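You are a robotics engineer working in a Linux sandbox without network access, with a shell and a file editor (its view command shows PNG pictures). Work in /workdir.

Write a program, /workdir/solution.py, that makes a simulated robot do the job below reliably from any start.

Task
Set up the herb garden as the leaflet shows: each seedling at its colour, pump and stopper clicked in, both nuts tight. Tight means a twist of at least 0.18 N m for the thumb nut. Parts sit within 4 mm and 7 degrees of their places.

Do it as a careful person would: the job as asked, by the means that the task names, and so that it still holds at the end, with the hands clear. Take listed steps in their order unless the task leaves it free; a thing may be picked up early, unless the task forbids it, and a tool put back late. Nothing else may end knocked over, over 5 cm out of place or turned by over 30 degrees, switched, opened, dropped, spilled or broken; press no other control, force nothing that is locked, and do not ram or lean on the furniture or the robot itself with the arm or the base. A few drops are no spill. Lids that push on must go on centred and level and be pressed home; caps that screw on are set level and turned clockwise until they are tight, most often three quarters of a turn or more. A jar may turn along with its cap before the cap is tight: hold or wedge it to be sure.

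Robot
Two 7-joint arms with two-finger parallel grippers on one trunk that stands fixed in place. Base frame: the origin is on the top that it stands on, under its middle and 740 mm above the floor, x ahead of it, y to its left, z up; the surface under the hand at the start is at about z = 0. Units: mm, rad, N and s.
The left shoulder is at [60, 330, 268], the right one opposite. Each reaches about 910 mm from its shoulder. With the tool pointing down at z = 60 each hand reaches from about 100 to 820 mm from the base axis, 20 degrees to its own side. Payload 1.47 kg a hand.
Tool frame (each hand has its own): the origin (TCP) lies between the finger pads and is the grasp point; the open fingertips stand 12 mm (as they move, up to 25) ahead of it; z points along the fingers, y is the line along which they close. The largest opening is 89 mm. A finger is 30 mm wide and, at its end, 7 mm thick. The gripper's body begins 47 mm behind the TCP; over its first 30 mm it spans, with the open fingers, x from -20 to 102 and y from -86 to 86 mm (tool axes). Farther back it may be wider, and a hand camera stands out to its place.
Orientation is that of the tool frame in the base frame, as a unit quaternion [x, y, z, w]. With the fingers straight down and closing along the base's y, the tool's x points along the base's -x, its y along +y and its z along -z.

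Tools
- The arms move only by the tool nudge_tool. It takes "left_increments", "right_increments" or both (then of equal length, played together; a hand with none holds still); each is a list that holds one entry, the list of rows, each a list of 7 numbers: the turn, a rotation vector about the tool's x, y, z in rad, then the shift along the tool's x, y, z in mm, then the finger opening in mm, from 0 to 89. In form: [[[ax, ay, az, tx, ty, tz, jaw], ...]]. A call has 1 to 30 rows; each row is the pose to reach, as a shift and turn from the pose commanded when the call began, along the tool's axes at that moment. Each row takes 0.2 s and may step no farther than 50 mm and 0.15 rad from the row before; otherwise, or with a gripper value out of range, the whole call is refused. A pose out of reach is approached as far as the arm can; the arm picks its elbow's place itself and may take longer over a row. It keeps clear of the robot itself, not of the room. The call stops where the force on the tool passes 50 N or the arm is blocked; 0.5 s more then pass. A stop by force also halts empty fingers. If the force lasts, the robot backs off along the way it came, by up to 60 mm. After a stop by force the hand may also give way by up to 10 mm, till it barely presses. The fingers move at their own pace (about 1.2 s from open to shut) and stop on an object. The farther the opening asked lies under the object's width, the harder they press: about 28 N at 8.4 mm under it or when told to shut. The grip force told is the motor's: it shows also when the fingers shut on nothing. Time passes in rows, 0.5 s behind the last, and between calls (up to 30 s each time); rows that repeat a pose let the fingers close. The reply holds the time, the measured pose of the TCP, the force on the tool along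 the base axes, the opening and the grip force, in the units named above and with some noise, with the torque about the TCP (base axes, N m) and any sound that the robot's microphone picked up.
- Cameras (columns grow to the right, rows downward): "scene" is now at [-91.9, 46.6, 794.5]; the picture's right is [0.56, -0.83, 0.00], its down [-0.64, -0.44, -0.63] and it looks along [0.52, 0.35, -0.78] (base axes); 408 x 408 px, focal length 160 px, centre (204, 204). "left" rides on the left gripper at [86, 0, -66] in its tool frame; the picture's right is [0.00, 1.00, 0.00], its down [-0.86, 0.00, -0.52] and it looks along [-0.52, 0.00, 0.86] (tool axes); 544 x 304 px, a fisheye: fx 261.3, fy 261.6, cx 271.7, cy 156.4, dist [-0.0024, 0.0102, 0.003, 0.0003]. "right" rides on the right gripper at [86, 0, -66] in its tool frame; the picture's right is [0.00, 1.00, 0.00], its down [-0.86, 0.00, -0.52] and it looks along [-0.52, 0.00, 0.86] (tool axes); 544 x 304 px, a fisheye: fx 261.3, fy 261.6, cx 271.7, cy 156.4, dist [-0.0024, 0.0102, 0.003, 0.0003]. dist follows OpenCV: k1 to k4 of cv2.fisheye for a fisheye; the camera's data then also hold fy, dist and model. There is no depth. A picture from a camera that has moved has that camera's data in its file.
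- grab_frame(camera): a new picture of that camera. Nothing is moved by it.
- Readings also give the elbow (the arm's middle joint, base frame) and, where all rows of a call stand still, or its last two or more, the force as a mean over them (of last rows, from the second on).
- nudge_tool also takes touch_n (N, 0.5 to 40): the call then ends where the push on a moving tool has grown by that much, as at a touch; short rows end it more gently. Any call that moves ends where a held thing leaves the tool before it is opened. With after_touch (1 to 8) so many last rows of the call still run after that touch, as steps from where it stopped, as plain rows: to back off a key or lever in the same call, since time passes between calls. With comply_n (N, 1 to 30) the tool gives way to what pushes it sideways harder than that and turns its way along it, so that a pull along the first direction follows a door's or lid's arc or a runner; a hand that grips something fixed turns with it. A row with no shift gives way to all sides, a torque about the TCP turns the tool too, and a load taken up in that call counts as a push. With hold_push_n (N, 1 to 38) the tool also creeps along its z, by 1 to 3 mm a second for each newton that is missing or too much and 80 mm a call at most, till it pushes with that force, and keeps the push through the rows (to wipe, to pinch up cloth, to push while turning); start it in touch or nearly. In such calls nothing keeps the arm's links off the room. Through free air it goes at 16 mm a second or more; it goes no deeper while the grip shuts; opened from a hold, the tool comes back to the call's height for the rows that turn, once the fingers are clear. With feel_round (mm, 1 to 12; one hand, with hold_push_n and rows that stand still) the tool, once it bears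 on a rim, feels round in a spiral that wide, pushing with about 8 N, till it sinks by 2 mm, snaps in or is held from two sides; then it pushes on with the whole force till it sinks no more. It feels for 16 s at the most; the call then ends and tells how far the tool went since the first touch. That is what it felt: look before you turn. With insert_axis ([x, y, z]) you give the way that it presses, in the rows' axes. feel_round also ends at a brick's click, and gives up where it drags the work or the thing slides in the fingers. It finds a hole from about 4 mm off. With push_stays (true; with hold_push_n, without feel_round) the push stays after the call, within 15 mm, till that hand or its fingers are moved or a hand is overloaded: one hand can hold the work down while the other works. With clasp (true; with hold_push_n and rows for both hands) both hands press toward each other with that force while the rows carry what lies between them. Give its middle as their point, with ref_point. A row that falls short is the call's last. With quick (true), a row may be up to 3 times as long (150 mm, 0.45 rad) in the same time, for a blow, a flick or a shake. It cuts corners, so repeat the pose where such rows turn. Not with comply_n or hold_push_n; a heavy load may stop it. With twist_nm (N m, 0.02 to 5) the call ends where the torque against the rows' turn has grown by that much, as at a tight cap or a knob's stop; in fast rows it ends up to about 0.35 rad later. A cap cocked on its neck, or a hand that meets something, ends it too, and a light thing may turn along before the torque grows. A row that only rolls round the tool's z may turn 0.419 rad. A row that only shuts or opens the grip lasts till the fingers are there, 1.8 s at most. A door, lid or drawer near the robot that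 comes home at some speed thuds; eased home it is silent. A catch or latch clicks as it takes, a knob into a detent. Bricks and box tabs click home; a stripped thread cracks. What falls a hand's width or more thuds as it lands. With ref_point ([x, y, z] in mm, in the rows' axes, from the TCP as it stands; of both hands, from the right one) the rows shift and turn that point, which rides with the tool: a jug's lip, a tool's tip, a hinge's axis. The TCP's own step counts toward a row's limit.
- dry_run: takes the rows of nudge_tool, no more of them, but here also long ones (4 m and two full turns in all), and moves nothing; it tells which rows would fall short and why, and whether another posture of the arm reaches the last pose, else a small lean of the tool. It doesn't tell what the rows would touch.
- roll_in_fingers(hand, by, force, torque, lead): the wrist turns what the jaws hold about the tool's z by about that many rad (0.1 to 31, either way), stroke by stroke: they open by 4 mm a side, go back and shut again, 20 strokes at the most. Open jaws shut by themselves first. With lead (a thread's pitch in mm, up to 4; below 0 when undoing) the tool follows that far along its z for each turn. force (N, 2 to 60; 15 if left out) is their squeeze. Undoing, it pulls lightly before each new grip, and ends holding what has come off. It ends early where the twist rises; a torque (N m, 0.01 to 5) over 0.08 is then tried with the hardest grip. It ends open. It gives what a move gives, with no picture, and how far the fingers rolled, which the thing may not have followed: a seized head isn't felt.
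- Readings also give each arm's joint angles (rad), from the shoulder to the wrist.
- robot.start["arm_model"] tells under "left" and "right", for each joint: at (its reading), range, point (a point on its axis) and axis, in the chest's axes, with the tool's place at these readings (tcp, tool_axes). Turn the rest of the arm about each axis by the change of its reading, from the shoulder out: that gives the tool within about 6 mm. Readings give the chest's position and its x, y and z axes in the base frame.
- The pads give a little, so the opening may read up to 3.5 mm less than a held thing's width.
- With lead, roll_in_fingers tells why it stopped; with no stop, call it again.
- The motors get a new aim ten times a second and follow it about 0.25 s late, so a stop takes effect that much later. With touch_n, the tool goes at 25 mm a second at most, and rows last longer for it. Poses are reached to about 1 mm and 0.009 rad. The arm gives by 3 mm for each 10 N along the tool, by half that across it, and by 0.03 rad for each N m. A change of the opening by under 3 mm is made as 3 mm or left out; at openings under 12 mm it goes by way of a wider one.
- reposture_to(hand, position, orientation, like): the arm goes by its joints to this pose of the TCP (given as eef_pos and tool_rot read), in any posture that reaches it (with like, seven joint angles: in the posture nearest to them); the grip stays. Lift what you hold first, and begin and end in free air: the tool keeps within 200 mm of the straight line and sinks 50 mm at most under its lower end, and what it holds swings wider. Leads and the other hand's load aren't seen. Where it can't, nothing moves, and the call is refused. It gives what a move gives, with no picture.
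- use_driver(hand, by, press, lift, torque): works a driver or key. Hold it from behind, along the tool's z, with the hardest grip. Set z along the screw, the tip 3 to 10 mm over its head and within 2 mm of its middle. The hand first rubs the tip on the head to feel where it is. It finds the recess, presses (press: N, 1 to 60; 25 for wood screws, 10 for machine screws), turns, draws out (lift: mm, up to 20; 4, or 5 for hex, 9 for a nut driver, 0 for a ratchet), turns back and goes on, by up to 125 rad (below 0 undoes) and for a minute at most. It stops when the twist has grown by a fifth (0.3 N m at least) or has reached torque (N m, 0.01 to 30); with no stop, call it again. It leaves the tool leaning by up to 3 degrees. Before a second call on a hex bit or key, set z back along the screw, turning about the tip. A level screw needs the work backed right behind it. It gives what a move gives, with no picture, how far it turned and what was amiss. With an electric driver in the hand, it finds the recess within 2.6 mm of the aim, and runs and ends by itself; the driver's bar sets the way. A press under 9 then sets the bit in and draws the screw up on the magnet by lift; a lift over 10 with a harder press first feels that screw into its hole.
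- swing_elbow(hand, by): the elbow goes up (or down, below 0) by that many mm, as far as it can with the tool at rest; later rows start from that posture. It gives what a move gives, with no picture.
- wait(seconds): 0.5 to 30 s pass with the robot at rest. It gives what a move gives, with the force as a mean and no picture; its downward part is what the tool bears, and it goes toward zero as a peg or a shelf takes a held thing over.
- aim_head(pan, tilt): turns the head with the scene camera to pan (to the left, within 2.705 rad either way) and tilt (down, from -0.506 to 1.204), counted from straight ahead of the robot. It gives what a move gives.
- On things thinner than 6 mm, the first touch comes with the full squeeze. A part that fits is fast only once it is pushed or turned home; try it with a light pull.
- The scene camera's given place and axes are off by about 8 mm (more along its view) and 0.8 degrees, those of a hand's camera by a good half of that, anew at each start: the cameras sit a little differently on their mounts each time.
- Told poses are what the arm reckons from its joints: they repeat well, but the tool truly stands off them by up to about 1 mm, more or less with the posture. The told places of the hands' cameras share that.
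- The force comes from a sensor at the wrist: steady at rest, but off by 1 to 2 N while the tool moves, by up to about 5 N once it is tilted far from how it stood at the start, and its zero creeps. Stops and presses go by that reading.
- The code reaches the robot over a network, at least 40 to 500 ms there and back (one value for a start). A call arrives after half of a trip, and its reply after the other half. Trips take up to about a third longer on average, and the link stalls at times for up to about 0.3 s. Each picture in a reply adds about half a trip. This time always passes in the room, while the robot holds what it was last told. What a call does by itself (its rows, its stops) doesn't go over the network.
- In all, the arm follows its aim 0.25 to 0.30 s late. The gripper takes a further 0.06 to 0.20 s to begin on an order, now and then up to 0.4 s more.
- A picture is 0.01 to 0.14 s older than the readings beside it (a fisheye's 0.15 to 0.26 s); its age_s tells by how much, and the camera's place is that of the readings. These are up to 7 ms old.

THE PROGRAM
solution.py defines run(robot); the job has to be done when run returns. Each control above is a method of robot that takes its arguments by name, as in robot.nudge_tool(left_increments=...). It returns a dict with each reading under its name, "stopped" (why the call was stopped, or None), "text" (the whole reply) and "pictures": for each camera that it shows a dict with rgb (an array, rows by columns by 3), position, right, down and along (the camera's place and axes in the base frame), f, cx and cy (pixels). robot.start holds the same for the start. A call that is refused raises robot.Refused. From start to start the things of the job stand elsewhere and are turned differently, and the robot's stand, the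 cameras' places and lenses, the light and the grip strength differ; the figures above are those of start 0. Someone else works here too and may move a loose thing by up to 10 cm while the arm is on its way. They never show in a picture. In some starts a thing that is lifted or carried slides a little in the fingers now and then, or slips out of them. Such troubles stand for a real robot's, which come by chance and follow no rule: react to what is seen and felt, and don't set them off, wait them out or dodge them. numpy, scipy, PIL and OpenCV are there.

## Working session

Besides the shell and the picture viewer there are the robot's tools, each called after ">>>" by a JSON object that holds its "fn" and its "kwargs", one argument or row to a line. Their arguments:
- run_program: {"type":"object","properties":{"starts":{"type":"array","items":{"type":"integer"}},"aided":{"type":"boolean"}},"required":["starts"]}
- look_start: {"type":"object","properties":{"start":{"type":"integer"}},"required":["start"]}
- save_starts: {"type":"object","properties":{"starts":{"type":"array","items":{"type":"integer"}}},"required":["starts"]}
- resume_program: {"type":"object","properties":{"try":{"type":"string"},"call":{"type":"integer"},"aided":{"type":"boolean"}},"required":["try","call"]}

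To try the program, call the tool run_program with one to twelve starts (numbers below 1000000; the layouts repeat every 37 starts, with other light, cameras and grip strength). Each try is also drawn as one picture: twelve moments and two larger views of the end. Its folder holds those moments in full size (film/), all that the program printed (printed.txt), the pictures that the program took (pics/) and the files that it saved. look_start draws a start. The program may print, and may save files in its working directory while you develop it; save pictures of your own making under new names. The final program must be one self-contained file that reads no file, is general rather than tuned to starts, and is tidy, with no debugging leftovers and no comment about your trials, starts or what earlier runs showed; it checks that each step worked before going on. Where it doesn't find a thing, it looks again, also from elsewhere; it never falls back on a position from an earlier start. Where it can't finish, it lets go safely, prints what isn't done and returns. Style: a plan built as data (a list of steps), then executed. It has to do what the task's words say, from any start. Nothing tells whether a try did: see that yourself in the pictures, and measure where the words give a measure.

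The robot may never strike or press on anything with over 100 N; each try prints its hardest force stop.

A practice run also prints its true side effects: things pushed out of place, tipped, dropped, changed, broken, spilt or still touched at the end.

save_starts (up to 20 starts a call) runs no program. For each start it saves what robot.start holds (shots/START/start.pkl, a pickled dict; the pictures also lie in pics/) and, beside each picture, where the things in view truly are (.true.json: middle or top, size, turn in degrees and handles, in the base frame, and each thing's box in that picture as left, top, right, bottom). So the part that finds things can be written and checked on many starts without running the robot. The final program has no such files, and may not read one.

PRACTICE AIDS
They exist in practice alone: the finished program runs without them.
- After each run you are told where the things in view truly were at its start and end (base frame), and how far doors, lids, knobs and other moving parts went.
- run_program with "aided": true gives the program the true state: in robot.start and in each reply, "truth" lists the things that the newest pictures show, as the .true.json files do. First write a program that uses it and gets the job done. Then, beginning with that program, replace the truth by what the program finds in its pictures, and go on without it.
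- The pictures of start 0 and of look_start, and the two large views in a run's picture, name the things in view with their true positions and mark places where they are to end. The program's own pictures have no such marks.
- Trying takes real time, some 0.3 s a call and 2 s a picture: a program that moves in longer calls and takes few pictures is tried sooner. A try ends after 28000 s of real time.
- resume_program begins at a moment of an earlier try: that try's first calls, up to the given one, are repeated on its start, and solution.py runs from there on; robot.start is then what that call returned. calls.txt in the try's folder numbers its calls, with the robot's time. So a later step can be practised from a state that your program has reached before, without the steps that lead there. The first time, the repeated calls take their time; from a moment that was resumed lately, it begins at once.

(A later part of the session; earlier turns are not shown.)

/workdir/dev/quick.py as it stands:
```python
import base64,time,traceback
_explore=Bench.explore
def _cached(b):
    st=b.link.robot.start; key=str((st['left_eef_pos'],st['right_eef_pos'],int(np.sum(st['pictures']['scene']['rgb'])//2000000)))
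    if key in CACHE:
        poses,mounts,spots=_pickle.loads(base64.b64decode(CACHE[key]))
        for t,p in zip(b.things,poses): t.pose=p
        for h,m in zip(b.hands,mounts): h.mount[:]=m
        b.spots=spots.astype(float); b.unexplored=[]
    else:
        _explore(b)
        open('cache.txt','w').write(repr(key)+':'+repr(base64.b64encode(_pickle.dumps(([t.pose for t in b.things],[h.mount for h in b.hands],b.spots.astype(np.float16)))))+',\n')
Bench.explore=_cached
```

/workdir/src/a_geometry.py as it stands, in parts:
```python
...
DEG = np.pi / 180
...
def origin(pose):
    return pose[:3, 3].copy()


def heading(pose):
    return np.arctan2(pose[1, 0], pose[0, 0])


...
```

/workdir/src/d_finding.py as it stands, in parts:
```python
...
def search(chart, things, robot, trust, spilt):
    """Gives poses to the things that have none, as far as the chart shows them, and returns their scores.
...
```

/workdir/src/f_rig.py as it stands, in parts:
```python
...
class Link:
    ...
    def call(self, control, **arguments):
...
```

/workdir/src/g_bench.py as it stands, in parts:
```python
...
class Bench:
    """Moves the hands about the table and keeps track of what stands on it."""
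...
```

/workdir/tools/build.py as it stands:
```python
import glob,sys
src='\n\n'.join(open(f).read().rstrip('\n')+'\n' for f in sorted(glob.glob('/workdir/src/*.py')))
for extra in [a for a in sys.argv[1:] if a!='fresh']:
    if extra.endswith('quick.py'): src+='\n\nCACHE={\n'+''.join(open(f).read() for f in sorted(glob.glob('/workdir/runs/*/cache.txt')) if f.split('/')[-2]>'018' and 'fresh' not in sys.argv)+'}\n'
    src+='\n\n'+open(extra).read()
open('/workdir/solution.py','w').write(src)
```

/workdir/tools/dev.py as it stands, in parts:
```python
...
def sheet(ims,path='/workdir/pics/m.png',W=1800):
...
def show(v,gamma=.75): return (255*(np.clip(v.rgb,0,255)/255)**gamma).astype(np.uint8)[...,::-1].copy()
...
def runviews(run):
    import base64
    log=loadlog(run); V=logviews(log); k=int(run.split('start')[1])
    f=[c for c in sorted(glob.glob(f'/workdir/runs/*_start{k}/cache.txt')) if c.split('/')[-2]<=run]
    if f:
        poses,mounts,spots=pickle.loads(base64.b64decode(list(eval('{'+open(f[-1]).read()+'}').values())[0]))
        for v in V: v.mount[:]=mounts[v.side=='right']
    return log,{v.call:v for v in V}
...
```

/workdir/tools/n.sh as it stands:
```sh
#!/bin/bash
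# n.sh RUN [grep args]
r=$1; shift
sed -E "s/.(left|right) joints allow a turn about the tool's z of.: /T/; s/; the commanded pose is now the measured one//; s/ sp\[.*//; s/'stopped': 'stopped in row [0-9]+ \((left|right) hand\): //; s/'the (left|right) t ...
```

```bash
cd /workdir; cat > /tmp/q.py <<'E'
import sys; sys.path.insert(0,'/workdir/tools')
from dev import *
log,V=runviews('030_start27')
ims=[]
for c in (22,45,79,81,138):
    v=V[c]; print(c,v.mount)
    ims.append(cv2.resize(show(v,.55)[110:304,170:380],None,fx=2.8,fy=2.8,interpolation=cv2.INTER_CUBIC))
sheet(ims)
E
python3 /tmp/q.py; cat tools/evload.py
```

```text
22 [-1.89  0.08 -3.33 -0.    0.01 -0.  ]
45 [-1.89  0.08 -3.33 -0.    0.01 -0.  ]
79 [-1.89  0.08 -3.33 -0.    0.01 -0.  ]
81 [-1.89  0.08 -3.33 -0.    0.01 -0.  ]
138 [-1.89  0.08 -3.33 -0.    0.01 -0.  ]
exec(open('/workdir/tools/dev.py').read())
cv2.setNumThreads(1)
D=pickle.load(open('/workdir/surveys/loads.pk','rb'))
def setup(d):
    pic={**d['pic'],'rgb':cv2.imdecode(d['pic']['rgb'],1)}; v=View(pic,d['tool'],d['width'],d['mount'],d['gains']); kind=KINDS[d['n']]
    held=d['tool']@d['lp']; v.screens.append((kind.model,held))
    return v,kind,held,[(KINDS[k].model,P) for k,P in d['others']],d['tool']@shift(z=finger_tips(d['width'])-PAD_BACK)
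def err(d,P):
    k=KINDS[d['n']]; e=P[:3,:3].T@(d['truth']['centre']-carry(P,(0,0,k.height/2))); return e,lean(P)/DEG-d['truth']['tilt']
def f_(e): return f'[{e[0][0]:.0f} {e[0][2]:.0f} {e[1]:.0f}]'
def estimate(v,kind,held,others,pads): return measure_held(kind,held,standing(origin(pads),heading(pads@spin(z=np.pi/2))-np.pi/2),v,others)
if __name__=='__main__' and len(sys.argv)>1:
  for d in D[int(sys.argv[1])::2]:
    a=setup(d); s,l=estimate(*a); e0,e1=err(d,a[2]),err(d,l.pose)
    print(d['n'],d['run'],d['i'],f'steady {s.quality:.2f} n{s.count} {f_(e0)} slid {l.quality:.2f} n{l.count} {f_(e1)}','MOVED'*bool(abs(e0[0]).max()>3 or abs(e0[1])>2.5),flush=True)
```

View /workdir/pics/m.png

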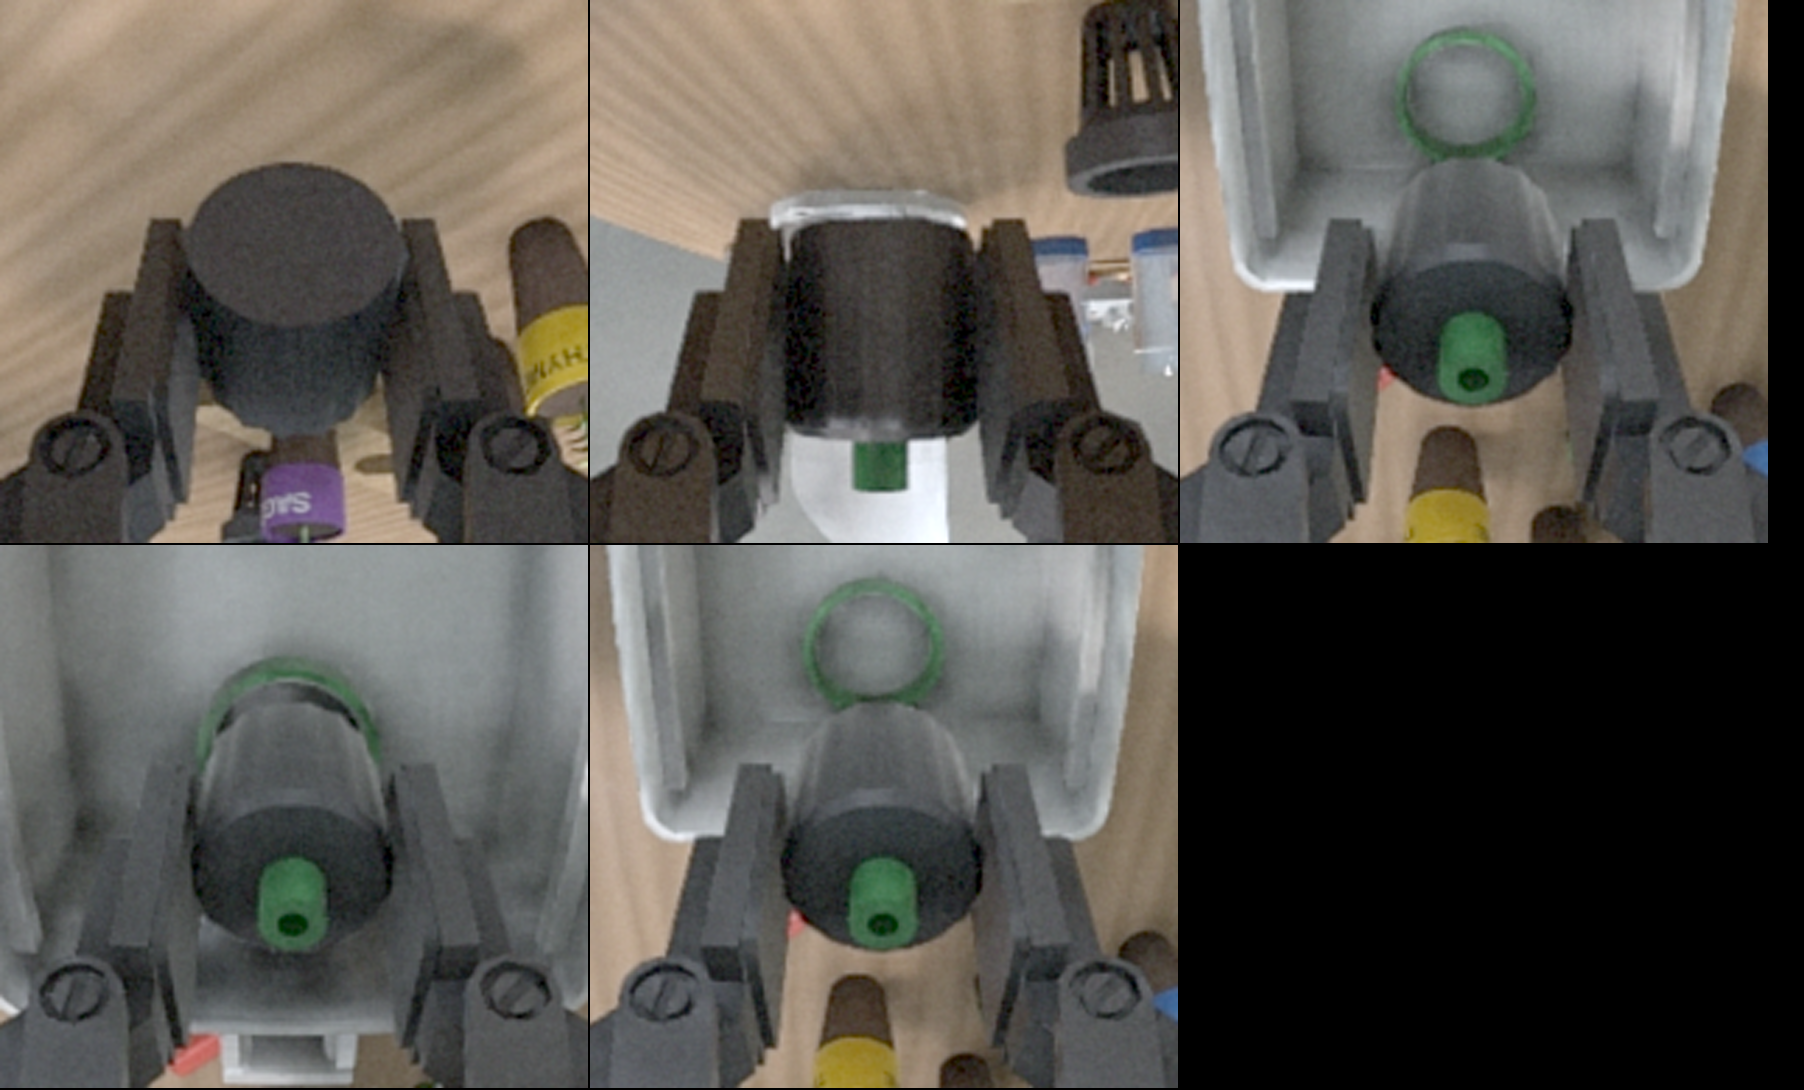

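```bash
cd /workdir; for r in runs/02[3-9]_* runs/030_*; do b=$(basename $r); tools/n.sh $b -E "load pump" | awk -v b=$b '{ $1="";$2="";$3="";$4=""; if (NR%2==1) s=$5" "$NF" "; else print b, s, $0}' | sed -E 's/ +/ /g' | grep -E "t[0-9]$" | tail -2; done | cut -c1-130
```

```text
024_start11 q0.70 -0.1]t0 q0.72 n159 [-0.4 -0.5 -0.1][-0.0 1.8 -0.0] T[-0.5 -0.5 -0.1]t0
024_start11 q0.46 0.2]t0 q0.56 n158 [4.8 -0.3 -2.5][-0.0 0.6 -0.0] T[-0.7 0.1 0.2]t0
024_start12 q0.69 -0.5]t0 q0.70 n126 [-0.1 -0.3 -0.1][0.0 2.0 0.0] T[-0.4 -0.2 -0.5]t0
024_start12 q0.34 0.3]t0 q0.38 n139 [8.8 -0.5 -3.8][-0.0 -0.9 -0.0] T[-0.6 0.3 0.3]t0
024_start13 q0.54 0.5]t0 q0.61 n116 [-1.3 0.0 1.0][-0.0 4.5 -0.0] T[-1.7 0.2 0.5]t0
024_start13 q0.26 0.1]t0 q0.24 n118 [10.6 0.3 2.2][0.0 -15.5 0.0] T[-1.2 0.5 0.1]t0
024_start14 q0.40 0.3]t0 q0.42 n128 [-2.4 0.5 0.9][0.0 6.2 -0.0] T[-0.6 0.1 0.3]t0
024_start14 q0.30 -0.2]t0 q0.35 n135 [9.3 0.2 -5.0][-0.0 -8.4 0.0] T[-0.8 0.1 -0.2]t0
025_start12 q0.71 -0.1]t1 q0.73 n125 [0.2 -0.5 -0.5][-0.0 2.9 -0.0] T[-0.8 0.5 -0.1]t1
025_start12 q0.37 0.6]t1 q0.36 n138 [8.8 -0.5 -3.8][0.0 -0.7 0.0] T[-0.4 -0.4 0.6]t1
025_start6 q0.71 -0.0]t0 q0.77 n136 [1.5 0.1 -2.4][0.0 1.5 0.0] T[-0.4 -0.8 -0.0]t0
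025_start6 q0.72 0.3]t0 q0.82 n85 [-2.2 0.4 0.0][0.0 3.8 0.0] T[-0.8 0.5 0.3]t0
025_start8 q0.77 -0.2]t0 q0.79 n141 [0.1 -0.2 0.0][-0.0 2.2 -0.0] T[-0.1 -0.5 -0.2]t0
025_start8 q0.54 0.2]t0 q0.63 n72 [3.7 -0.4 -1.3][-0.0 1.1 -0.0] T[-0.6 0.2 0.2]t0
025_start9 q0.61 -0.6]t0 q0.66 n129 [-1.5 -0.0 0.7][-0.0 1.3 0.0] T[0.3 -0.6 -0.6]t0
025_start9 q0.63 0.3]t1 q0.60 n60 [4.0 0.1 -0.8][-0.0 1.0 0.0] T[-0.7 -0.6 0.3]t1
026_start0 q0.75 -0.5]t0 q0.78 n123 [-0.1 0.1 -0.1][-0.0 2.1 -0.0] T[-0.5 0.1 -0.5]t0
026_start0 q0.63 0.6]t0 q0.69 n65 [4.0 0.4 -1.9][-0.0 1.9 -0.0] T[-0.0 0.8 0.6]t0
026_start10 q0.80 0.4]t0 q0.82 n132 [0.0 0.3 0.2][-0.0 1.9 -0.0] T[0.2 0.7 0.4]t0
026_start10 q0.74 -0.6]t0 q0.78 n68 [5.1 0.3 -2.0][-0.0 0.7 -0.0] T[-0.5 0.1 -0.6]t0
026_start17 q0.74 0.6]t0 q0.77 n122 [-0.8 -0.0 -0.1][0.0 2.4 -0.0] T[-2.7 0.2 0.6]t0
026_start17 q0.32 0.4]t0 q0.35 n118 [6.3 -0.4 6.1][-0.0 -18.2 0.0] T[-2.2 0.9 0.4]t0
026_start19 q0.77 -0.1]t1 q0.81 n126 [-0.1 0.3 -0.4][-0.0 2.4 -0.0] T[-0.8 -1.0 -0.1]t1
026_start19 q0.35 -0.1]t0 q0.36 n121 [1.4 0.2 5.6][0.0 -11.3 0.0] T[-0.8 -0.3 -0.1]t0
026_start2 q0.71 -0.1]t0 q0.70 n129 [1.0 0.2 -0.5][-0.0 3.0 0.0] T[-1.7 -0.5 -0.1]t0
026_start2 q0.33 0.2]t0 q0.40 n145 [7.1 0.2 -3.0][-0.0 0.9 0.0] T[-1.6 0.4 0.2]t0
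027_start16 q0.69 -0.0]t0 q0.72 n123 [0.0 -0.3 -0.6][0.0 2.9 0.0] T[-0.9 0.2 -0.0]t0
027_start16 q0.58 -0.3]t0 q0.64 n63 [2.2 -0.1 -2.0][-0.0 1.7 -0.0] T[-1.5 -0.1 -0.3]t0
027_start20 q0.76 -0.2]t0 q0.79 n129 [0.5 0.3 -0.1][0.0 2.0 0.0] T[-0.4 0.2 -0.2]t0
027_start20 q0.58 -0.1]t0 q0.66 n66 [3.2 0.7 -1.5][0.0 1.1 0.0] T[-1.3 -0.4 -0.1]t0
027_start22 q0.76 0.1]t0 q0.77 n127 [0.3 -0.2 -0.0][0.0 2.5 0.0] T[-0.3 -0.6 0.1]t0
027_start22 q0.64 -0.1]t0 q0.73 n65 [5.8 0.1 -2.8][0.0 0.9 -0.0] T[-0.0 -0.8 -0.1]t0
027_start23 q0.78 0.1]t0 q0.81 n129 [0.2 -0.1 -0.3][-0.0 2.2 -0.0] T[0.1 0.4 0.1]t0
027_start23 q0.71 -0.2]t0 q0.79 n66 [2.2 -0.1 -1.8][-0.0 1.5 0.0] T[-0.7 -0.2 -0.2]t0
027_start24 q0.43 0.2]t0 q0.51 n137 [0.1 1.0 0.8][0.0 -1.7 0.0] T[-1.4 0.0 0.2]t0
027_start24 q0.36 -0.2]t0 q0.24 n140 [-6.4 0.7 1.4][0.0 -0.4 -0.0] T[-0.5 0.7 -0.2]t0
029_start25 q0.71 0.6]t0 q0.76 n125 [-0.3 -1.0 0.6][0.0 1.8 -0.0] T[-1.5 -0.2 0.6]t0
029_start25 q0.50 0.3]t0 q0.50 n129 [2.4 -0.6 -0.7][0.0 1.1 -0.0] T[-1.1 0.5 0.3]t0
029_start26 q0.76 -0.5]t0 q0.79 n138 [0.3 -0.1 -0.3][0.0 2.1 0.0] T[-0.3 0.4 -0.5]t0
029_start26 q0.42 -0.1]t0 q0.45 n137 [2.7 0.2 -1.0][0.0 1.4 0.0] T[-0.5 0.3 -0.1]t0
029_start28 q0.80 0.3]t0 q0.84 n134 [0.2 -0.2 0.2][-0.0 1.7 -0.0] T[-1.2 -0.4 0.3]t0
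029_start28 q0.69 0.2]t0 q0.73 n69 [2.0 0.2 -0.9][-0.0 1.2 0.0] T[-1.3 0.1 0.2]t0
029_start29 q0.77 -0.5]t0 q0.80 n123 [0.5 -0.5 -0.5][-0.0 2.1 -0.0] T[0.1 -0.7 -0.5]t0
029_start29 q0.47 0.1]t0 q0.52 n125 [4.0 -0.3 -2.0][-0.0 0.6 -0.0] T[-0.3 -0.2 0.1]t0
029_start30 q0.79 0.5]t0 q0.82 n132 [0.8 -0.1 -0.0][-0.0 2.2 -0.0] T[-0.1 -0.7 0.5]t0
029_start30 q0.64 -0.0]t0 q0.72 n69 [2.1 0.4 -0.7][0.0 1.8 0.0] T[0.4 -0.1 -0.0]t0
030_start21 q0.73 0.1]t0 q0.81 n151 [-0.1 0.6 -0.7][-0.0 2.2 -0.0] T[-0.5 -0.6 0.1]t0
030_start21 q0.53 -0.7]t0 q0.60 n149 [0.5 1.0 -0.8][-0.0 2.5 0.0] T[-0.2 0.0 -0.7]t0
030_start23 q0.79 0.4]t0 q0.83 n128 [0.4 -0.4 -0.2][0.0 1.9 -0.0] T[-0.8 0.5 0.4]t0
030_start23 q0.72 -0.3]t0 q0.80 n66 [3.1 -0.1 -1.6][0.0 1.1 0.0] T[-0.6 -0.1 -0.3]t0
030_start27 q0.13 19.2]t7 q0.30 n139 [-6.0 0.1 -16.8][0.0 1.2 -0.0] T[-0.6 0.6 19.2]t7
030_start27 q0.15 19.8]t7 q0.42 n152 [7.8 0.8 -0.9][-0.0 -23.1 -0.1] T[-2.0 -0.1 19.8]t7
030_start31 q0.75 0.2]t0 q0.76 n146 [0.2 -0.0 -0.3][0.0 1.4 -0.0] T[-1.4 0.3 0.2]t0
030_start31 q0.43 0.0]t0 q0.49 n149 [4.9 -1.0 -2.6][0.0 2.4 0.0] T[-1.8 0.5 0.0]t0
030_start32 q0.68 -0.1]t0 q0.74 n140 [-0.5 0.4 -1.6][0.0 2.0 0.0] T[-1.8 0.4 -0.1]t0
030_start32 q0.38 -0.1]t0 q0.39 n140 [2.9 -0.0 -3.6][-0.0 0.4 0.0] T[-1.4 -0.2 -0.1]t0
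030_start33 q0.73 0.1]t0 q0.78 n124 [0.7 0.1 0.1][-0.0 2.4 0.0] T[-0.8 -0.1 0.1]t0
030_start33 q0.39 -0.2]t1 q0.47 n130 [7.9 -0.0 -6.3][-0.0 -5.1 0.0] T[-1.0 0.2 -0.2]t1sed: can't read /workdir/runs/028_start0/notes.txt: No such file or directory
```

```bash
cd /workdir; ls tools surveys | head -80; grep -l loads.pk tools/*.py /tmp/*.py 2>/dev/null; cat > /tmp/q.py <<'E'
import re,glob
for f in sorted(glob.glob('/workdir/runs/0[23]*/notes.txt')):
    L=[l for l in open(f) if ' load ' in l and ' T[' in l]
    for a,b in zip(L[::2],L[1::2]):
        t=[float(x) for x in re.search(r' T\[(.*?)\]',a).group(1).split()]
        qa=float(re.search(r' q(\S+)',a).group(1)); qb=float(re.search(r' q(\S+)',b).group(1)); n=int(re.search(r' n(\d+)',b).group(1))
        acc=n>30 and qb>max(qa+(0.1 if n>300 else .25),.4)
        if acc or max(map(abs,t))>3.2: print(f.split('/')[-2],a.split()[0],a.split()[3],qa,' '.join(b.split()[4:]),'ACC'*acc)
E
python3 /tmp/q.py | cut -c1-140
```

```text
surveys:
014_start37.pkl
014_start51.pkl
014_start57.pkl
014_start64.pkl
014_start71.pkl
015_start23.pkl
015_start6.pkl
016_start2.pkl
016_start23.pkl
016_start3.pkl
016_start6.pkl
018_start10.pkl
018_start15.pkl
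018_start18.pkl
018_start6.pkl
021_start1.pkl
021_start3.pkl
021_start5.pkl
known_10_018.pk
known_15_018.pk
known_18_018.pk
known_1_021.pk
known_23_015.pk
known_23_016.pk
known_2_016.pk
known_37_014.pk
known_3_016.pk
known_3_021.pk
known_51_014.pk
known_57_014.pk
known_5_021.pk
known_64_014.pk
known_6_015.pk
known_6_016.pk
known_6_018.pk
known_71_014.pk
loads.pk

tools:
ba.py
build.py
dev.py
ev.py
ev2.py
ev2.sh
evdrop.py
evload.py
fake.py
geo.py
hem.py
lay.py
mkloads.py
mont.py
n.sh
seats.py
slips.py
sub.py
t.py
tools/evload.py
tools/mkloads.py
021_start3 173 deck 0.19 q0.59 n539 [-3.1 -0.6 -7.3][0.0 6.9 -0.0] T[-1.9 -0.7 -7.9]t6 ACC
021_start6 39 pump 0.47 q0.75 n139 [1.1 0.5 -5.8][-0.0 1.9 -0.0] T[-1.2 0.2 -3.5]t0 ACC
024_start13 139 pump 0.19 q0.67 n35 [0.1 0.4 2.9][-0.0 -3.7 -0.0] T[1.3 -0.7 -1.1]t91 ACC
024_start8 140 pump 0.62 q0.36 n112 [2.4 -0.4 -0.1][0.0 -1.7 0.0] T[0.4 -0.9 -11.4]t180 
024_start8 147 pump 0.58 q0.55 n172 [0.6 -0.4 -0.5][-0.0 1.0 -0.0] T[0.4 -0.2 -11.1]t180 
024_start8 152 pump 0.58 q0.57 n171 [1.3 -0.1 -1.0][-0.0 0.4 -0.0] T[0.2 -0.1 -11.3]t180 
024_start8 157 pump 0.62 q0.61 n172 [0.8 -0.5 -0.9][-0.0 0.4 -0.0] T[-0.3 0.2 -10.9]t180 
024_start8 162 pump 0.62 q0.52 n172 [1.2 -0.4 -0.3][-0.0 0.5 -0.0] T[0.1 -0.4 -10.5]t180 
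024_start8 169 pump 0.62 q0.57 n170 [0.5 -0.5 -1.5][0.0 -0.1 0.0] T[-0.2 -0.1 -10.4]t180 
024_start8 175 pump 0.61 q0.31 n113 [2.1 -0.3 0.8][0.0 -1.1 0.0] T[0.3 -0.3 -10.7]t180 
024_start8 180 pump 0.63 q0.54 n170 [0.4 -0.5 -1.0][-0.0 0.1 -0.0] T[-0.5 -0.5 -11.1]t180 
024_start8 191 pump 0.63 q0.56 n172 [1.1 -0.3 -0.3][-0.0 0.2 -0.0] T[0.3 0.0 -10.4]t179 
024_start8 199 pump 0.62 q0.55 n172 [0.9 -0.3 -0.6][-0.0 0.2 -0.0] T[0.5 0.2 -10.2]t179 
024_start8 3 pump 0.62 q0.57 n172 [0.8 -0.3 -0.4][-0.0 0.1 -0.0] T[0.2 0.3 -11.0]t180 
024_start8 11 pump 0.63 q0.52 n170 [0.9 -0.5 -0.9][-0.0 0.1 -0.0] T[0.0 -0.1 -10.2]t180 
024_start8 16 pump 0.61 q0.59 n172 [0.6 -0.5 -0.4][-0.0 0.2 -0.0] T[0.6 -0.6 -10.0]t179 
024_start9 108 pump 0.31 q0.46 n73 [6.1 0.4 3.8][0.0 12.0 0.0] T[0.4 -0.3 -10.9]t180 
024_start9 113 pump 0.29 q0.64 n84 [2.3 0.5 2.0][0.0 7.0 0.0] T[0.2 -0.3 -10.7]t179 ACC
024_start9 119 pump 0.31 q0.59 n66 [5.9 -0.0 2.5][0.0 1.3 0.0] T[-3.0 -0.3 -12.5]t173 ACC
024_start9 124 pump 0.27 q0.40 n56 [-4.6 0.3 1.7][0.0 13.4 0.0] T[-8.9 -0.3 -15.4]t171 
024_start9 130 pump 0.36 q0.36 n46 [4.6 -0.1 2.9][-0.0 -1.1 -0.0] T[-9.5 -0.5 -15.2]t172 
024_start9 135 pump 0.51 q0.61 n82 [-4.5 -0.2 -2.2][-0.0 -2.7 -0.0] T[-9.3 -0.3 -15.6]t172 
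024_start9 140 pump 0.31 q0.44 n99 [-5.5 0.5 -3.5][-0.0 -6.8 -0.0] T[-9.1 -0.1 -15.6]t172 
024_start9 145 pump 0.55 q0.62 n91 [-6.6 -0.3 -2.9][-0.0 -2.2 -0.0] T[-9.1 -0.2 -15.3]t171 
024_start9 151 pump 0.19 q0.57 n32 [-10.2 -0.3 -3.0][0.0 1.9 0.0] T[-9.5 -1.2 -15.3]t171 ACC
024_start9 156 pump 0.4 q0.42 n78 [4.7 -0.2 3.1][0.0 4.6 0.0] T[0.5 -0.5 -12.8]t169 
024_start9 161 pump 0.41 q0.32 n79 [-5.4 -0.3 -1.1][0.0 3.6 0.0] T[0.3 -0.1 -12.2]t169 
024_start9 3 pump 0.32 q0.28 n113 [-6.8 0.3 -1.1][0.0 4.8 0.0] T[-0.0 0.1 -11.5]t170 
024_start9 12 pump 0.0 q0.10 n20 [-3.9 -0.3 -0.8][0.0 8.4 0.0] T[0.9 -0.3 -11.6]t169 
024_start9 17 pump 0.0 q0.00 n0 [0.0 0.0 0.0][-0.0 0.0 -0.0] T[1.3 0.1 -11.8]t169 
025_start12 424 post 0.39 q0.55 n62 [-10.1 0.4 -5.7][-0.0 5.8 0.0] T[-5.5 0.0 -1.1]t4 
025_start12 426 post 0.39 q0.41 n57 [-4.8 0.4 2.0][-0.0 0.9 0.0] T[-5.7 0.7 -0.4]t4 
025_start12 483 post 0.41 q0.55 n60 [-9.7 0.4 -5.4][-0.0 5.5 0.0] T[-5.1 0.2 -0.5]t4 
025_start12 485 post 0.36 q0.45 n62 [-9.8 0.5 -4.6][-0.0 5.3 0.0] T[-5.6 0.3 -0.4]t4 
025_start12 546 post 0.39 q0.45 n63 [-9.0 0.4 -4.6][-0.0 5.1 0.0] T[-4.3 0.5 -0.0]t3 
025_start6 4 stopper 0.2 q0.24 n25 [-2.3 -0.5 7.0][0.0 21.0 -0.0] T[-5.3 -1.7 4.6]t130 
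025_start9 528 mint 0.45 q0.86 n93 [-10.0 0.4 -6.4][-0.0 6.7 0.0] T[-2.1 -0.2 -2.5]t0 ACC
025_start9 724 nut 0.41 q0.37 n63 [1.5 0.5 -2.6][0.0 -0.7 -0.0] T[3.4 0.1 -4.9]t2 
026_start10 53 deck 0.23 q0.26 n545 [2.3 0.5 -7.7][-0.0 -4.9 0.0] T[0.9 0.7 -10.3]t6 
026_start10 61 deck 0.21 q0.37 n545 [2.5 0.6 -5.7][-0.0 -3.7 0.0] T[0.5 -0.7 -8.7]t4 
026_start10 71 deck 0.22 q0.66 n524 [1.1 -0.1 -8.6][0.0 1.1 -0.0] T[1.4 -1.0 -7.0]t2 ACC
027_start16 19 pump 0.29 q0.91 n110 [-0.9 -0.4 3.4][0.0 -0.7 0.0] T[0.2 -0.4 -1.6]t90 ACC
027_start16 380 sage 0.73 q0.75 n114 [0.7 0.1 -2.8][0.0 -0.5 -0.0] T[0.5 0.1 -4.9]t0 
027_start16 382 sage 0.48 q0.52 n111 [0.5 -0.2 0.0][0.0 -3.1 -0.0] T[0.6 0.1 -4.1]t0 
027_start20 555 lamp 0.34 q0.63 n119 [-0.0 2.5 1.3][6.7 -13.9 0.1] T[0.7 0.2 2.5]t12 ACC
027_start24 152 pump 0.23 q0.52 n98 [-7.3 -1.3 0.4][0.0 8.9 0.0] T[-0.3 -0.3 -1.4]t0 ACC
027_start24 207 deck 0.15 q0.70 n533 [-0.3 -1.1 -6.0][0.5 0.8 -0.0] T[0.7 -1.3 -4.2]t1 ACC
029_start25 584 sage 0.74 q0.81 n139 [-0.5 -0.2 -4.6][-0.0 1.0 0.0] T[-1.7 0.4 -5.1]t1 
029_start25 586 sage 0.57 q0.68 n138 [-2.0 -0.5 -3.8][-0.0 2.1 0.0] T[-1.7 0.4 -4.5]t1 
029_start27 118 pump 0.39 q0.83 n51 [-0.7 -0.0 4.1][-0.0 -7.4 -0.0] T[0.7 -0.0 -1.9]t90 ACC
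029_start27 148 pump 0.56 q0.84 n110 [-2.8 0.4 -3.3][-0.0 -1.4 -0.0] T[0.1 0.3 0.2]t89 ACC
029_start27 166 pump 0.56 q0.84 n108 [-2.1 0.4 -1.1][0.0 -1.6 -0.0] T[0.2 -0.1 0.7]t90 ACC
029_start27 201 pump 0.55 q0.84 n109 [-2.2 0.3 -1.4][0.0 -1.5 -0.0] T[-0.2 0.0 0.6]t90 ACC
029_start27 217 pump 0.6 q0.87 n105 [-1.9 0.1 -1.8][-0.0 -1.3 0.0] T[-0.3 -0.0 0.7]t90 ACC
029_start27 301 pump 0.55 q0.86 n108 [-2.2 0.1 -1.3][-0.0 -1.2 0.0] T[0.5 0.2 1.0]t90 ACC
029_start27 319 pump 0.58 q0.86 n109 [-2.0 -0.1 -1.2][0.0 -1.4 -0.0] T[-0.2 -0.5 1.0]t90 ACC
029_start27 337 pump 0.59 q0.87 n107 [-1.9 0.2 -1.5][0.0 -1.4 0.0] T[-0.0 0.1 0.1]t90 ACC
029_start27 355 pump 0.55 q0.86 n109 [-2.2 0.4 -1.2][-0.0 -1.5 -0.0] T[0.2 -0.6 0.8]t90 ACC
029_start27 371 pump 0.58 q0.87 n107 [-1.9 0.2 -1.3][0.0 -1.5 0.0] T[0.1 -0.3 1.0]t90 ACC
029_start27 389 pump 0.21 q0.84 n112 [-11.7 -0.0 -0.6][-0.0 -1.3 0.0] T[-9.9 -0.5 1.6]t90 ACC
029_start27 406 pump 0.57 q0.87 n104 [-2.0 0.1 -1.1][-0.0 -1.5 0.0] T[-0.3 -0.0 1.0]t90 ACC
029_start27 424 pump 0.57 q0.87 n105 [-2.1 0.2 -1.3][-0.0 -1.4 -0.0] T[-0.4 0.1 0.1]t90 ACC
029_start27 442 pump 0.57 q0.87 n106 [-2.2 0.4 -1.2][-0.0 -1.2 0.0] T[-0.8 -0.3 1.0]t90 ACC
029_start27 460 pump 0.61 q0.88 n107 [-1.8 0.1 -1.5][0.0 -1.3 0.0] T[-0.0 -0.2 1.2]t90 ACC
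029_start27 528 pump 0.56 q0.87 n108 [-2.1 0.3 -1.4][0.0 -1.4 0.0] T[0.3 0.2 0.8]t90 ACC
029_start27 546 pump 0.58 q0.85 n110 [-1.9 0.1 -1.3][-0.0 -1.3 -0.0] T[-0.2 -0.1 1.1]t90 ACC
029_start27 564 pump 0.57 q0.85 n106 [-2.0 0.3 -1.3][-0.0 -1.6 0.0] T[-0.2 -0.2 0.6]t90 ACC
029_start29 236 deck 0.69 q0.80 n639 [-1.0 -1.8 1.0][0.1 0.2 0.0] T[0.2 -1.9 0.5]t0 ACC
029_start30 167 deck 0.12 q0.79 n567 [0.9 -0.9 -5.5][0.5 0.4 0.0] T[0.5 -1.5 -5.1]t1 ACC
029_start30 427 sage 0.8 q0.80 n141 [-1.7 0.6 0.9][-0.0 -1.1 -0.0] T[0.1 0.4 -3.9]t1 
029_start30 429 sage 0.57 q0.66 n142 [-0.3 0.7 -3.4][0.0 2.2 -0.0] T[0.6 0.5 -3.5]t1 
030_start21 190 basket 0.52 q0.78 n164 [2.5 -0.3 -1.7][-0.0 -2.0 -0.0] T[-0.7 -0.8 -0.4]t0 ACC
030_start21 509 lamp 0.43 q0.73 n79 [-1.5 -0.4 3.5][-3.0 -0.6 -0.0] T[-0.2 -0.9 3.8]t7 ACC
030_start23 97 deck 0.11 q0.69 n598 [5.6 -1.6 -8.4][-1.2 -12.7 -0.0] T[2.4 -1.6 -9.0]t11 ACC
030_start23 506 lamp 0.36 q0.62 n194 [-1.4 2.3 -0.1][11.5 2.9 0.2] T[10.0 1.0 -1.3]t3 ACC
030_start23 671 lamp 0.03 q0.07 n203 [3.6 -2.3 -0.9][-2.9 -0.6 -0.2] T[-2.3 -5.0 2.2]t6 
030_start27 79 pump 0.41 q0.68 n137 [3.8 -0.0 -5.9][-0.0 -0.5 -0.0] T[-0.6 -0.1 -0.4]t1 ACC
030_start27 81 pump 0.41 q0.54 n128 [-8.9 -0.6 4.8][0.0 8.2 -0.0] T[-3.8 0.3 5.1]t0 
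030_start27 100 pump 0.28 q0.33 n141 [2.6 -0.2 -1.5][0.0 -7.9 -0.0] T[-0.8 0.7 17.4]t11 
030_start27 102 pump 0.16 q0.26 n147 [7.1 0.2 -1.1][-0.0 -16.1 0.1] T[-0.6 0.2 18.0]t12 
030_start27 115 pump 0.21 q0.33 n152 [2.9 0.4 -0.6][0.0 -16.3 0.1] T[-2.2 -0.7 18.3]t12 
030_start27 138 pump 0.36 q0.68 n136 [2.8 -0.5 -5.7][-0.0 -0.6 0.0] T[-1.3 -0.1 -0.3]t1 ACC
030_start27 140 pump 0.44 q0.49 n128 [-7.0 -0.3 -0.2][0.0 13.2 0.0] T[-3.0 0.4 5.8]t0 
030_start27 161 pump 0.23 q0.28 n140 [2.8 0.1 -4.0][-0.0 -5.4 -0.0] T[-0.9 0.2 19.0]t7 
030_start27 163 pump 0.13 q0.30 n139 [-6.0 0.1 -16.8][0.0 1.2 -0.0] T[-0.6 0.6 19.2]t7 
030_start27 178 pump 0.15 q0.42 n152 [7.8 0.8 -0.9][-0.0 -23.1 -0.1] T[-2.0 -0.1 19.8]t7 ACC
030_start31 448 basket 0.44 q0.77 n147 [-0.8 0.7 2.0][0.0 0.4 0.0] T[-1.0 0.1 1.9]t0 ACC
030_start32 1013 lamp 0.56 q0.60 n108 [-0.5 0.3 3.5][-2.3 -0.9 -0.0] T[-3.5 0.4 1.5]t5 
030_start33 510 post 0.44 q0.74 n37 [-13.2 -1.6 -0.6][-0.0 4.7 -0.0] T[-0.5 -0.1 0.2]t0 ACC
030_start33 512 post 0.64 q0.82 n37 [-5.1 0.4 0.0][-0.0 1.5 0.0] T[3.8 1.4 1.2]t4 
030_start33 565 post 0.6 q0.59 n47 [-15.3 -0.8 0.9][-0.0 4.1 -0.0] T[4.0 0.6 2.0]t5 
030_start33 567 post 0.64 q0.83 n35 [-8.0 -0.6 2.1][-0.0 1.0 -0.0] T[4.4 1.5 1.5]t5 
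030_start33 625 post 0.23 q0.43 n60 [14.1 0.4 2.1][0.0 -4.9 0.0] T[4.5 1.7 2.5]t5 
030_start33 694 post 0.41 q0.61 n123 [4.3 1.6 -18.9][0.2 -1.0 -0.0] T[0.2 -0.2 15.6]t0 
030_start33 703 post 0.17 q0.60 n131 [7.7 -1.4 -1.6][-0.6 -1.9 -0.0] T[-0.3 -0.1 14.8]t0 ACC
```

```bash
cd /workdir; cat > dev/back.py <<'E'
def run(robot):
    b=Bench(robot); ims=[]
    for pan in (2.6,-2.6):
        b.link.call('aim_head',pan=pan,tilt=0.5)
        ims.append(b.link.call('grab_frame',camera='scene')['pictures']['scene']['rgb'])
    print('wall',origin(b.wall).round(),heading(b.wall)/DEG)
    cv2.imwrite('back.png',np.hstack(ims)[...,::-1])
E
python3 tools/build.py dev/notes.py dev/back.py
```

```text
(no output)
```

>>> {"fn": "run_program", "kwargs": {
  "starts": [0,6,33]
}}

```text
start 0: the program ran to its end; ended at 8 s after 4 calls; force stops 0; side effects: none; picture: runs/031_start0/film.png
truly, at the start (base frame, mm): herb garden tank middle [161.0, 575.0, 35.0], turned 91.0 degrees; planting deck middle [344.0, 875.0, 26.0], turned 2.0 degrees; net basket middle [349.0, 465.0, 26.0], turned -6.0 degrees; basil seedling middle [352.0, 145.0, 47.0], turned -90.0 degrees; net basket middle [124.0, 225.0, 26.0], turned -143.0 degrees; thyme seedling middle [213.0, 67.0, 43.0], turned -91.0 degrees; net basket middle [631.0, 183.0, 26.0], turned 172.0 degrees; mint seedling middle [489.0, 77.0, 43.0], turned -167.0 degrees; net basket middle [377.0, 267.0, 26.0], turned -20.0 degrees; sage seedling middle [406.0, 14.0, 43.0], turned 127.0 degrees; lamp post middle [206.0, 983.0, 115.0], turned -55.0 degrees; lamp post middle [258.0, 1020.0, 115.0], turned -55.0 degrees; grow lamp middle [424.0, 597.0, 22.0], turned -92.0 degrees; water pump middle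 [248.0, 273.0, 17.0], turned -116.0 degrees; thumb nut middle [404.0, 367.0, 10.0], turned 96.0 degrees; thumb nut middle [459.0, 290.0, 10.0], turned -168.0 degrees
truly, at the end (base frame, mm): herb garden tank middle [161.0, 575.0, 35.0], turned 91.0 degrees; planting deck middle [344.0, 875.0, 26.0], turned 2.0 degrees; net basket middle [349.0, 465.0, 26.0], turned -6.0 degrees; basil seedling middle [352.0, 145.0, 47.0], turned -90.0 degrees; net basket middle [124.0, 225.0, 26.0], turned -143.0 degrees; thyme seedling middle [213.0, 67.0, 43.0], turned -91.0 degrees; net basket middle [631.0, 183.0, 26.0], turned 172.0 degrees; mint seedling middle [489.0, 77.0, 43.0], turned -167.0 degrees; net basket middle [377.0, 267.0, 26.0], turned -20.0 degrees; sage seedling middle [406.0, 14.0, 43.0], turned 127.0 degrees; lamp post middle [206.0, 983.0, 115.0], turned -55.0 degrees; lamp post middle [258.0, 1020.0, 115.0], turned -55.0 degrees; grow lamp middle [424.0, 597.0, 22.0], turned -92.0 degrees; water pump middle [248.0, 273.0, 17.0], turned -116.0 degrees; thumb nut middle [404.0, 367.0, 10.0], turned 96.0 degrees; thumb nut middle [459.0, 290.0, 10.0], turned -168.0 degrees
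wall [747.  26.   0.] 2.0

start 6: the program ran to its end; ended at 8 s after 4 calls; force stops 0; side effects: none; picture: runs/031_start6/film.png
truly, at the start (base frame, mm): herb garden tank middle [272.0, -234.0, 35.0], turned -53.0 degrees; planting deck middle [216.0, 80.0, 26.0], turned 46.0 degrees; net basket middle [469.0, -474.0, 26.0], turned 144.0 degrees; basil seedling middle [776.0, -487.0, 43.0], turned -115.0 degrees; net basket middle [486.0, -577.0, 26.0], turned -95.0 degrees; thyme seedling middle [636.0, -503.0, 47.0], turned -45.0 degrees; net basket middle [670.0, -574.0, 26.0], turned -162.0 degrees; mint seedling middle [847.0, -376.0, 43.0], turned -109.0 degrees; net basket middle [576.0, -352.0, 26.0], turned -71.0 degrees; sage seedling middle [674.0, -465.0, 47.0], turned -45.0 degrees; lamp post middle [138.0, 146.0, 115.0], turned -49.0 degrees; lamp post middle [186.0, 188.0, 115.0], turned -49.0 degrees; grow lamp middle [486.0, -71.0, 22.0], turned -47.0 degrees; water pump middle [519.0, -387.0, 17.0], turned 130.0 degrees; thumb nut middle [636.0, -289.0, 10.0], turned -104.0 degrees; thumb nut middle [673.0, -230.0, 10.0], turned 63.0 degrees
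truly, at the end (base frame, mm): herb garden tank middle [272.0, -234.0, 35.0], turned -53.0 degrees; planting deck middle [216.0, 80.0, 26.0], turned 46.0 degrees; net basket middle [469.0, -474.0, 26.0], turned 144.0 degrees; basil seedling middle [776.0, -487.0, 43.0], turned -115.0 degrees; net basket middle [486.0, -577.0, 26.0], turned -95.0 degrees; thyme seedling middle [636.0, -503.0, 47.0], turned -45.0 degrees; net basket middle [670.0, -574.0, 26.0], turned -162.0 degrees; mint seedling middle [847.0, -376.0, 43.0], turned -109.0 degrees; net basket middle [576.0, -352.0, 26.0], turned -71.0 degrees; sage seedling middle [674.0, -465.0, 47.0], turned -45.0 degrees; lamp post middle [138.0, 146.0, 115.0], turned -49.0 degrees; lamp post middle [186.0, 188.0, 115.0], turned -49.0 degrees; grow lamp middle [486.0, -71.0, 22.0], turned -47.0 degrees; water pump middle [519.0, -387.0, 17.0], turned 130.0 degrees; thumb nut middle [636.0, -289.0, 10.0], turned -104.0 degrees; thumb nut middle [673.0, -230.0, 10.0], turned 63.0 degrees
wall [442. 419.   0.] 43.5

start 33: the program ran to its end; ended at 8 s after 4 calls; force stops 0; side effects: none; picture: runs/031_start33/film.png
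truly, at the start (base frame, mm): herb garden tank middle [283.0, -191.0, 35.0], turned -176.0 degrees; planting deck middle [216.0, 74.0, 26.0], turned 45.0 degrees; net basket middle [560.0, -470.0, 26.0], turned 114.0 degrees; basil seedling middle [689.0, -351.0, 43.0], turned 106.0 degrees; net basket middle [776.0, -153.0, 26.0], turned 85.0 degrees; thyme seedling middle [445.0, -537.0, 43.0], turned -95.0 degrees; net basket middle [378.0, -434.0, 26.0], turned 30.0 degrees; mint seedling middle [804.0, -484.0, 43.0], turned 128.0 degrees; net basket middle [450.0, -341.0, 26.0], turned 51.0 degrees; sage seedling middle [749.0, -552.0, 43.0], turned -70.0 degrees; lamp post middle [136.0, 165.0, 115.0], turned -61.0 degrees; lamp post middle [192.0, 197.0, 115.0], turned -61.0 degrees; grow lamp middle [480.0, -26.0, 22.0], turned -42.0 degrees; water pump middle [509.0, -411.0, 17.0], turned -60.0 degrees; thumb nut middle [644.0, -171.0, 10.0], turned -43.0 degrees; thumb nut middle [658.0, -247.0, 10.0], turned -147.0 degrees
truly, at the end (base frame, mm): herb garden tank middle [283.0, -191.0, 35.0], turned -176.0 degrees; planting deck middle [216.0, 74.0, 26.0], turned 45.0 degrees; net basket middle [560.0, -470.0, 26.0], turned 114.0 degrees; basil seedling middle [689.0, -351.0, 43.0], turned 106.0 degrees; net basket middle [776.0, -153.0, 26.0], turned 85.0 degrees; thyme seedling middle [445.0, -537.0, 43.0], turned -95.0 degrees; net basket middle [378.0, -434.0, 26.0], turned 30.0 degrees; mint seedling middle [804.0, -484.0, 43.0], turned 128.0 degrees; net basket middle [450.0, -341.0, 26.0], turned 51.0 degrees; sage seedling middle [749.0, -552.0, 43.0], turned -70.0 degrees; lamp post middle [192.0, 197.0, 115.0], turned -61.0 degrees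; grow lamp middle [480.0, -26.0, 22.0], turned -42.0 degrees; water pump middle [509.0, -411.0, 17.0], turned -60.0 degrees; thumb nut middle [644.0, -171.0, 10.0], turned -43.0 degrees; thumb nut middle [658.0, -247.0, 10.0], turned -147.0 degrees; filler stopper middle [590.0, -224.0, 13.0], turned -10.0 degrees
wall [418. 410.   0.] 44.5
```

```bash
cd /workdir; python3 -c "
import cv2,numpy as np
cv2.imwrite('pics/m.png',np.vstack([cv2.imread(f'runs/031_start{k}/back.png') for k in (0,6,33)]))"
```

```text
(no output)
```

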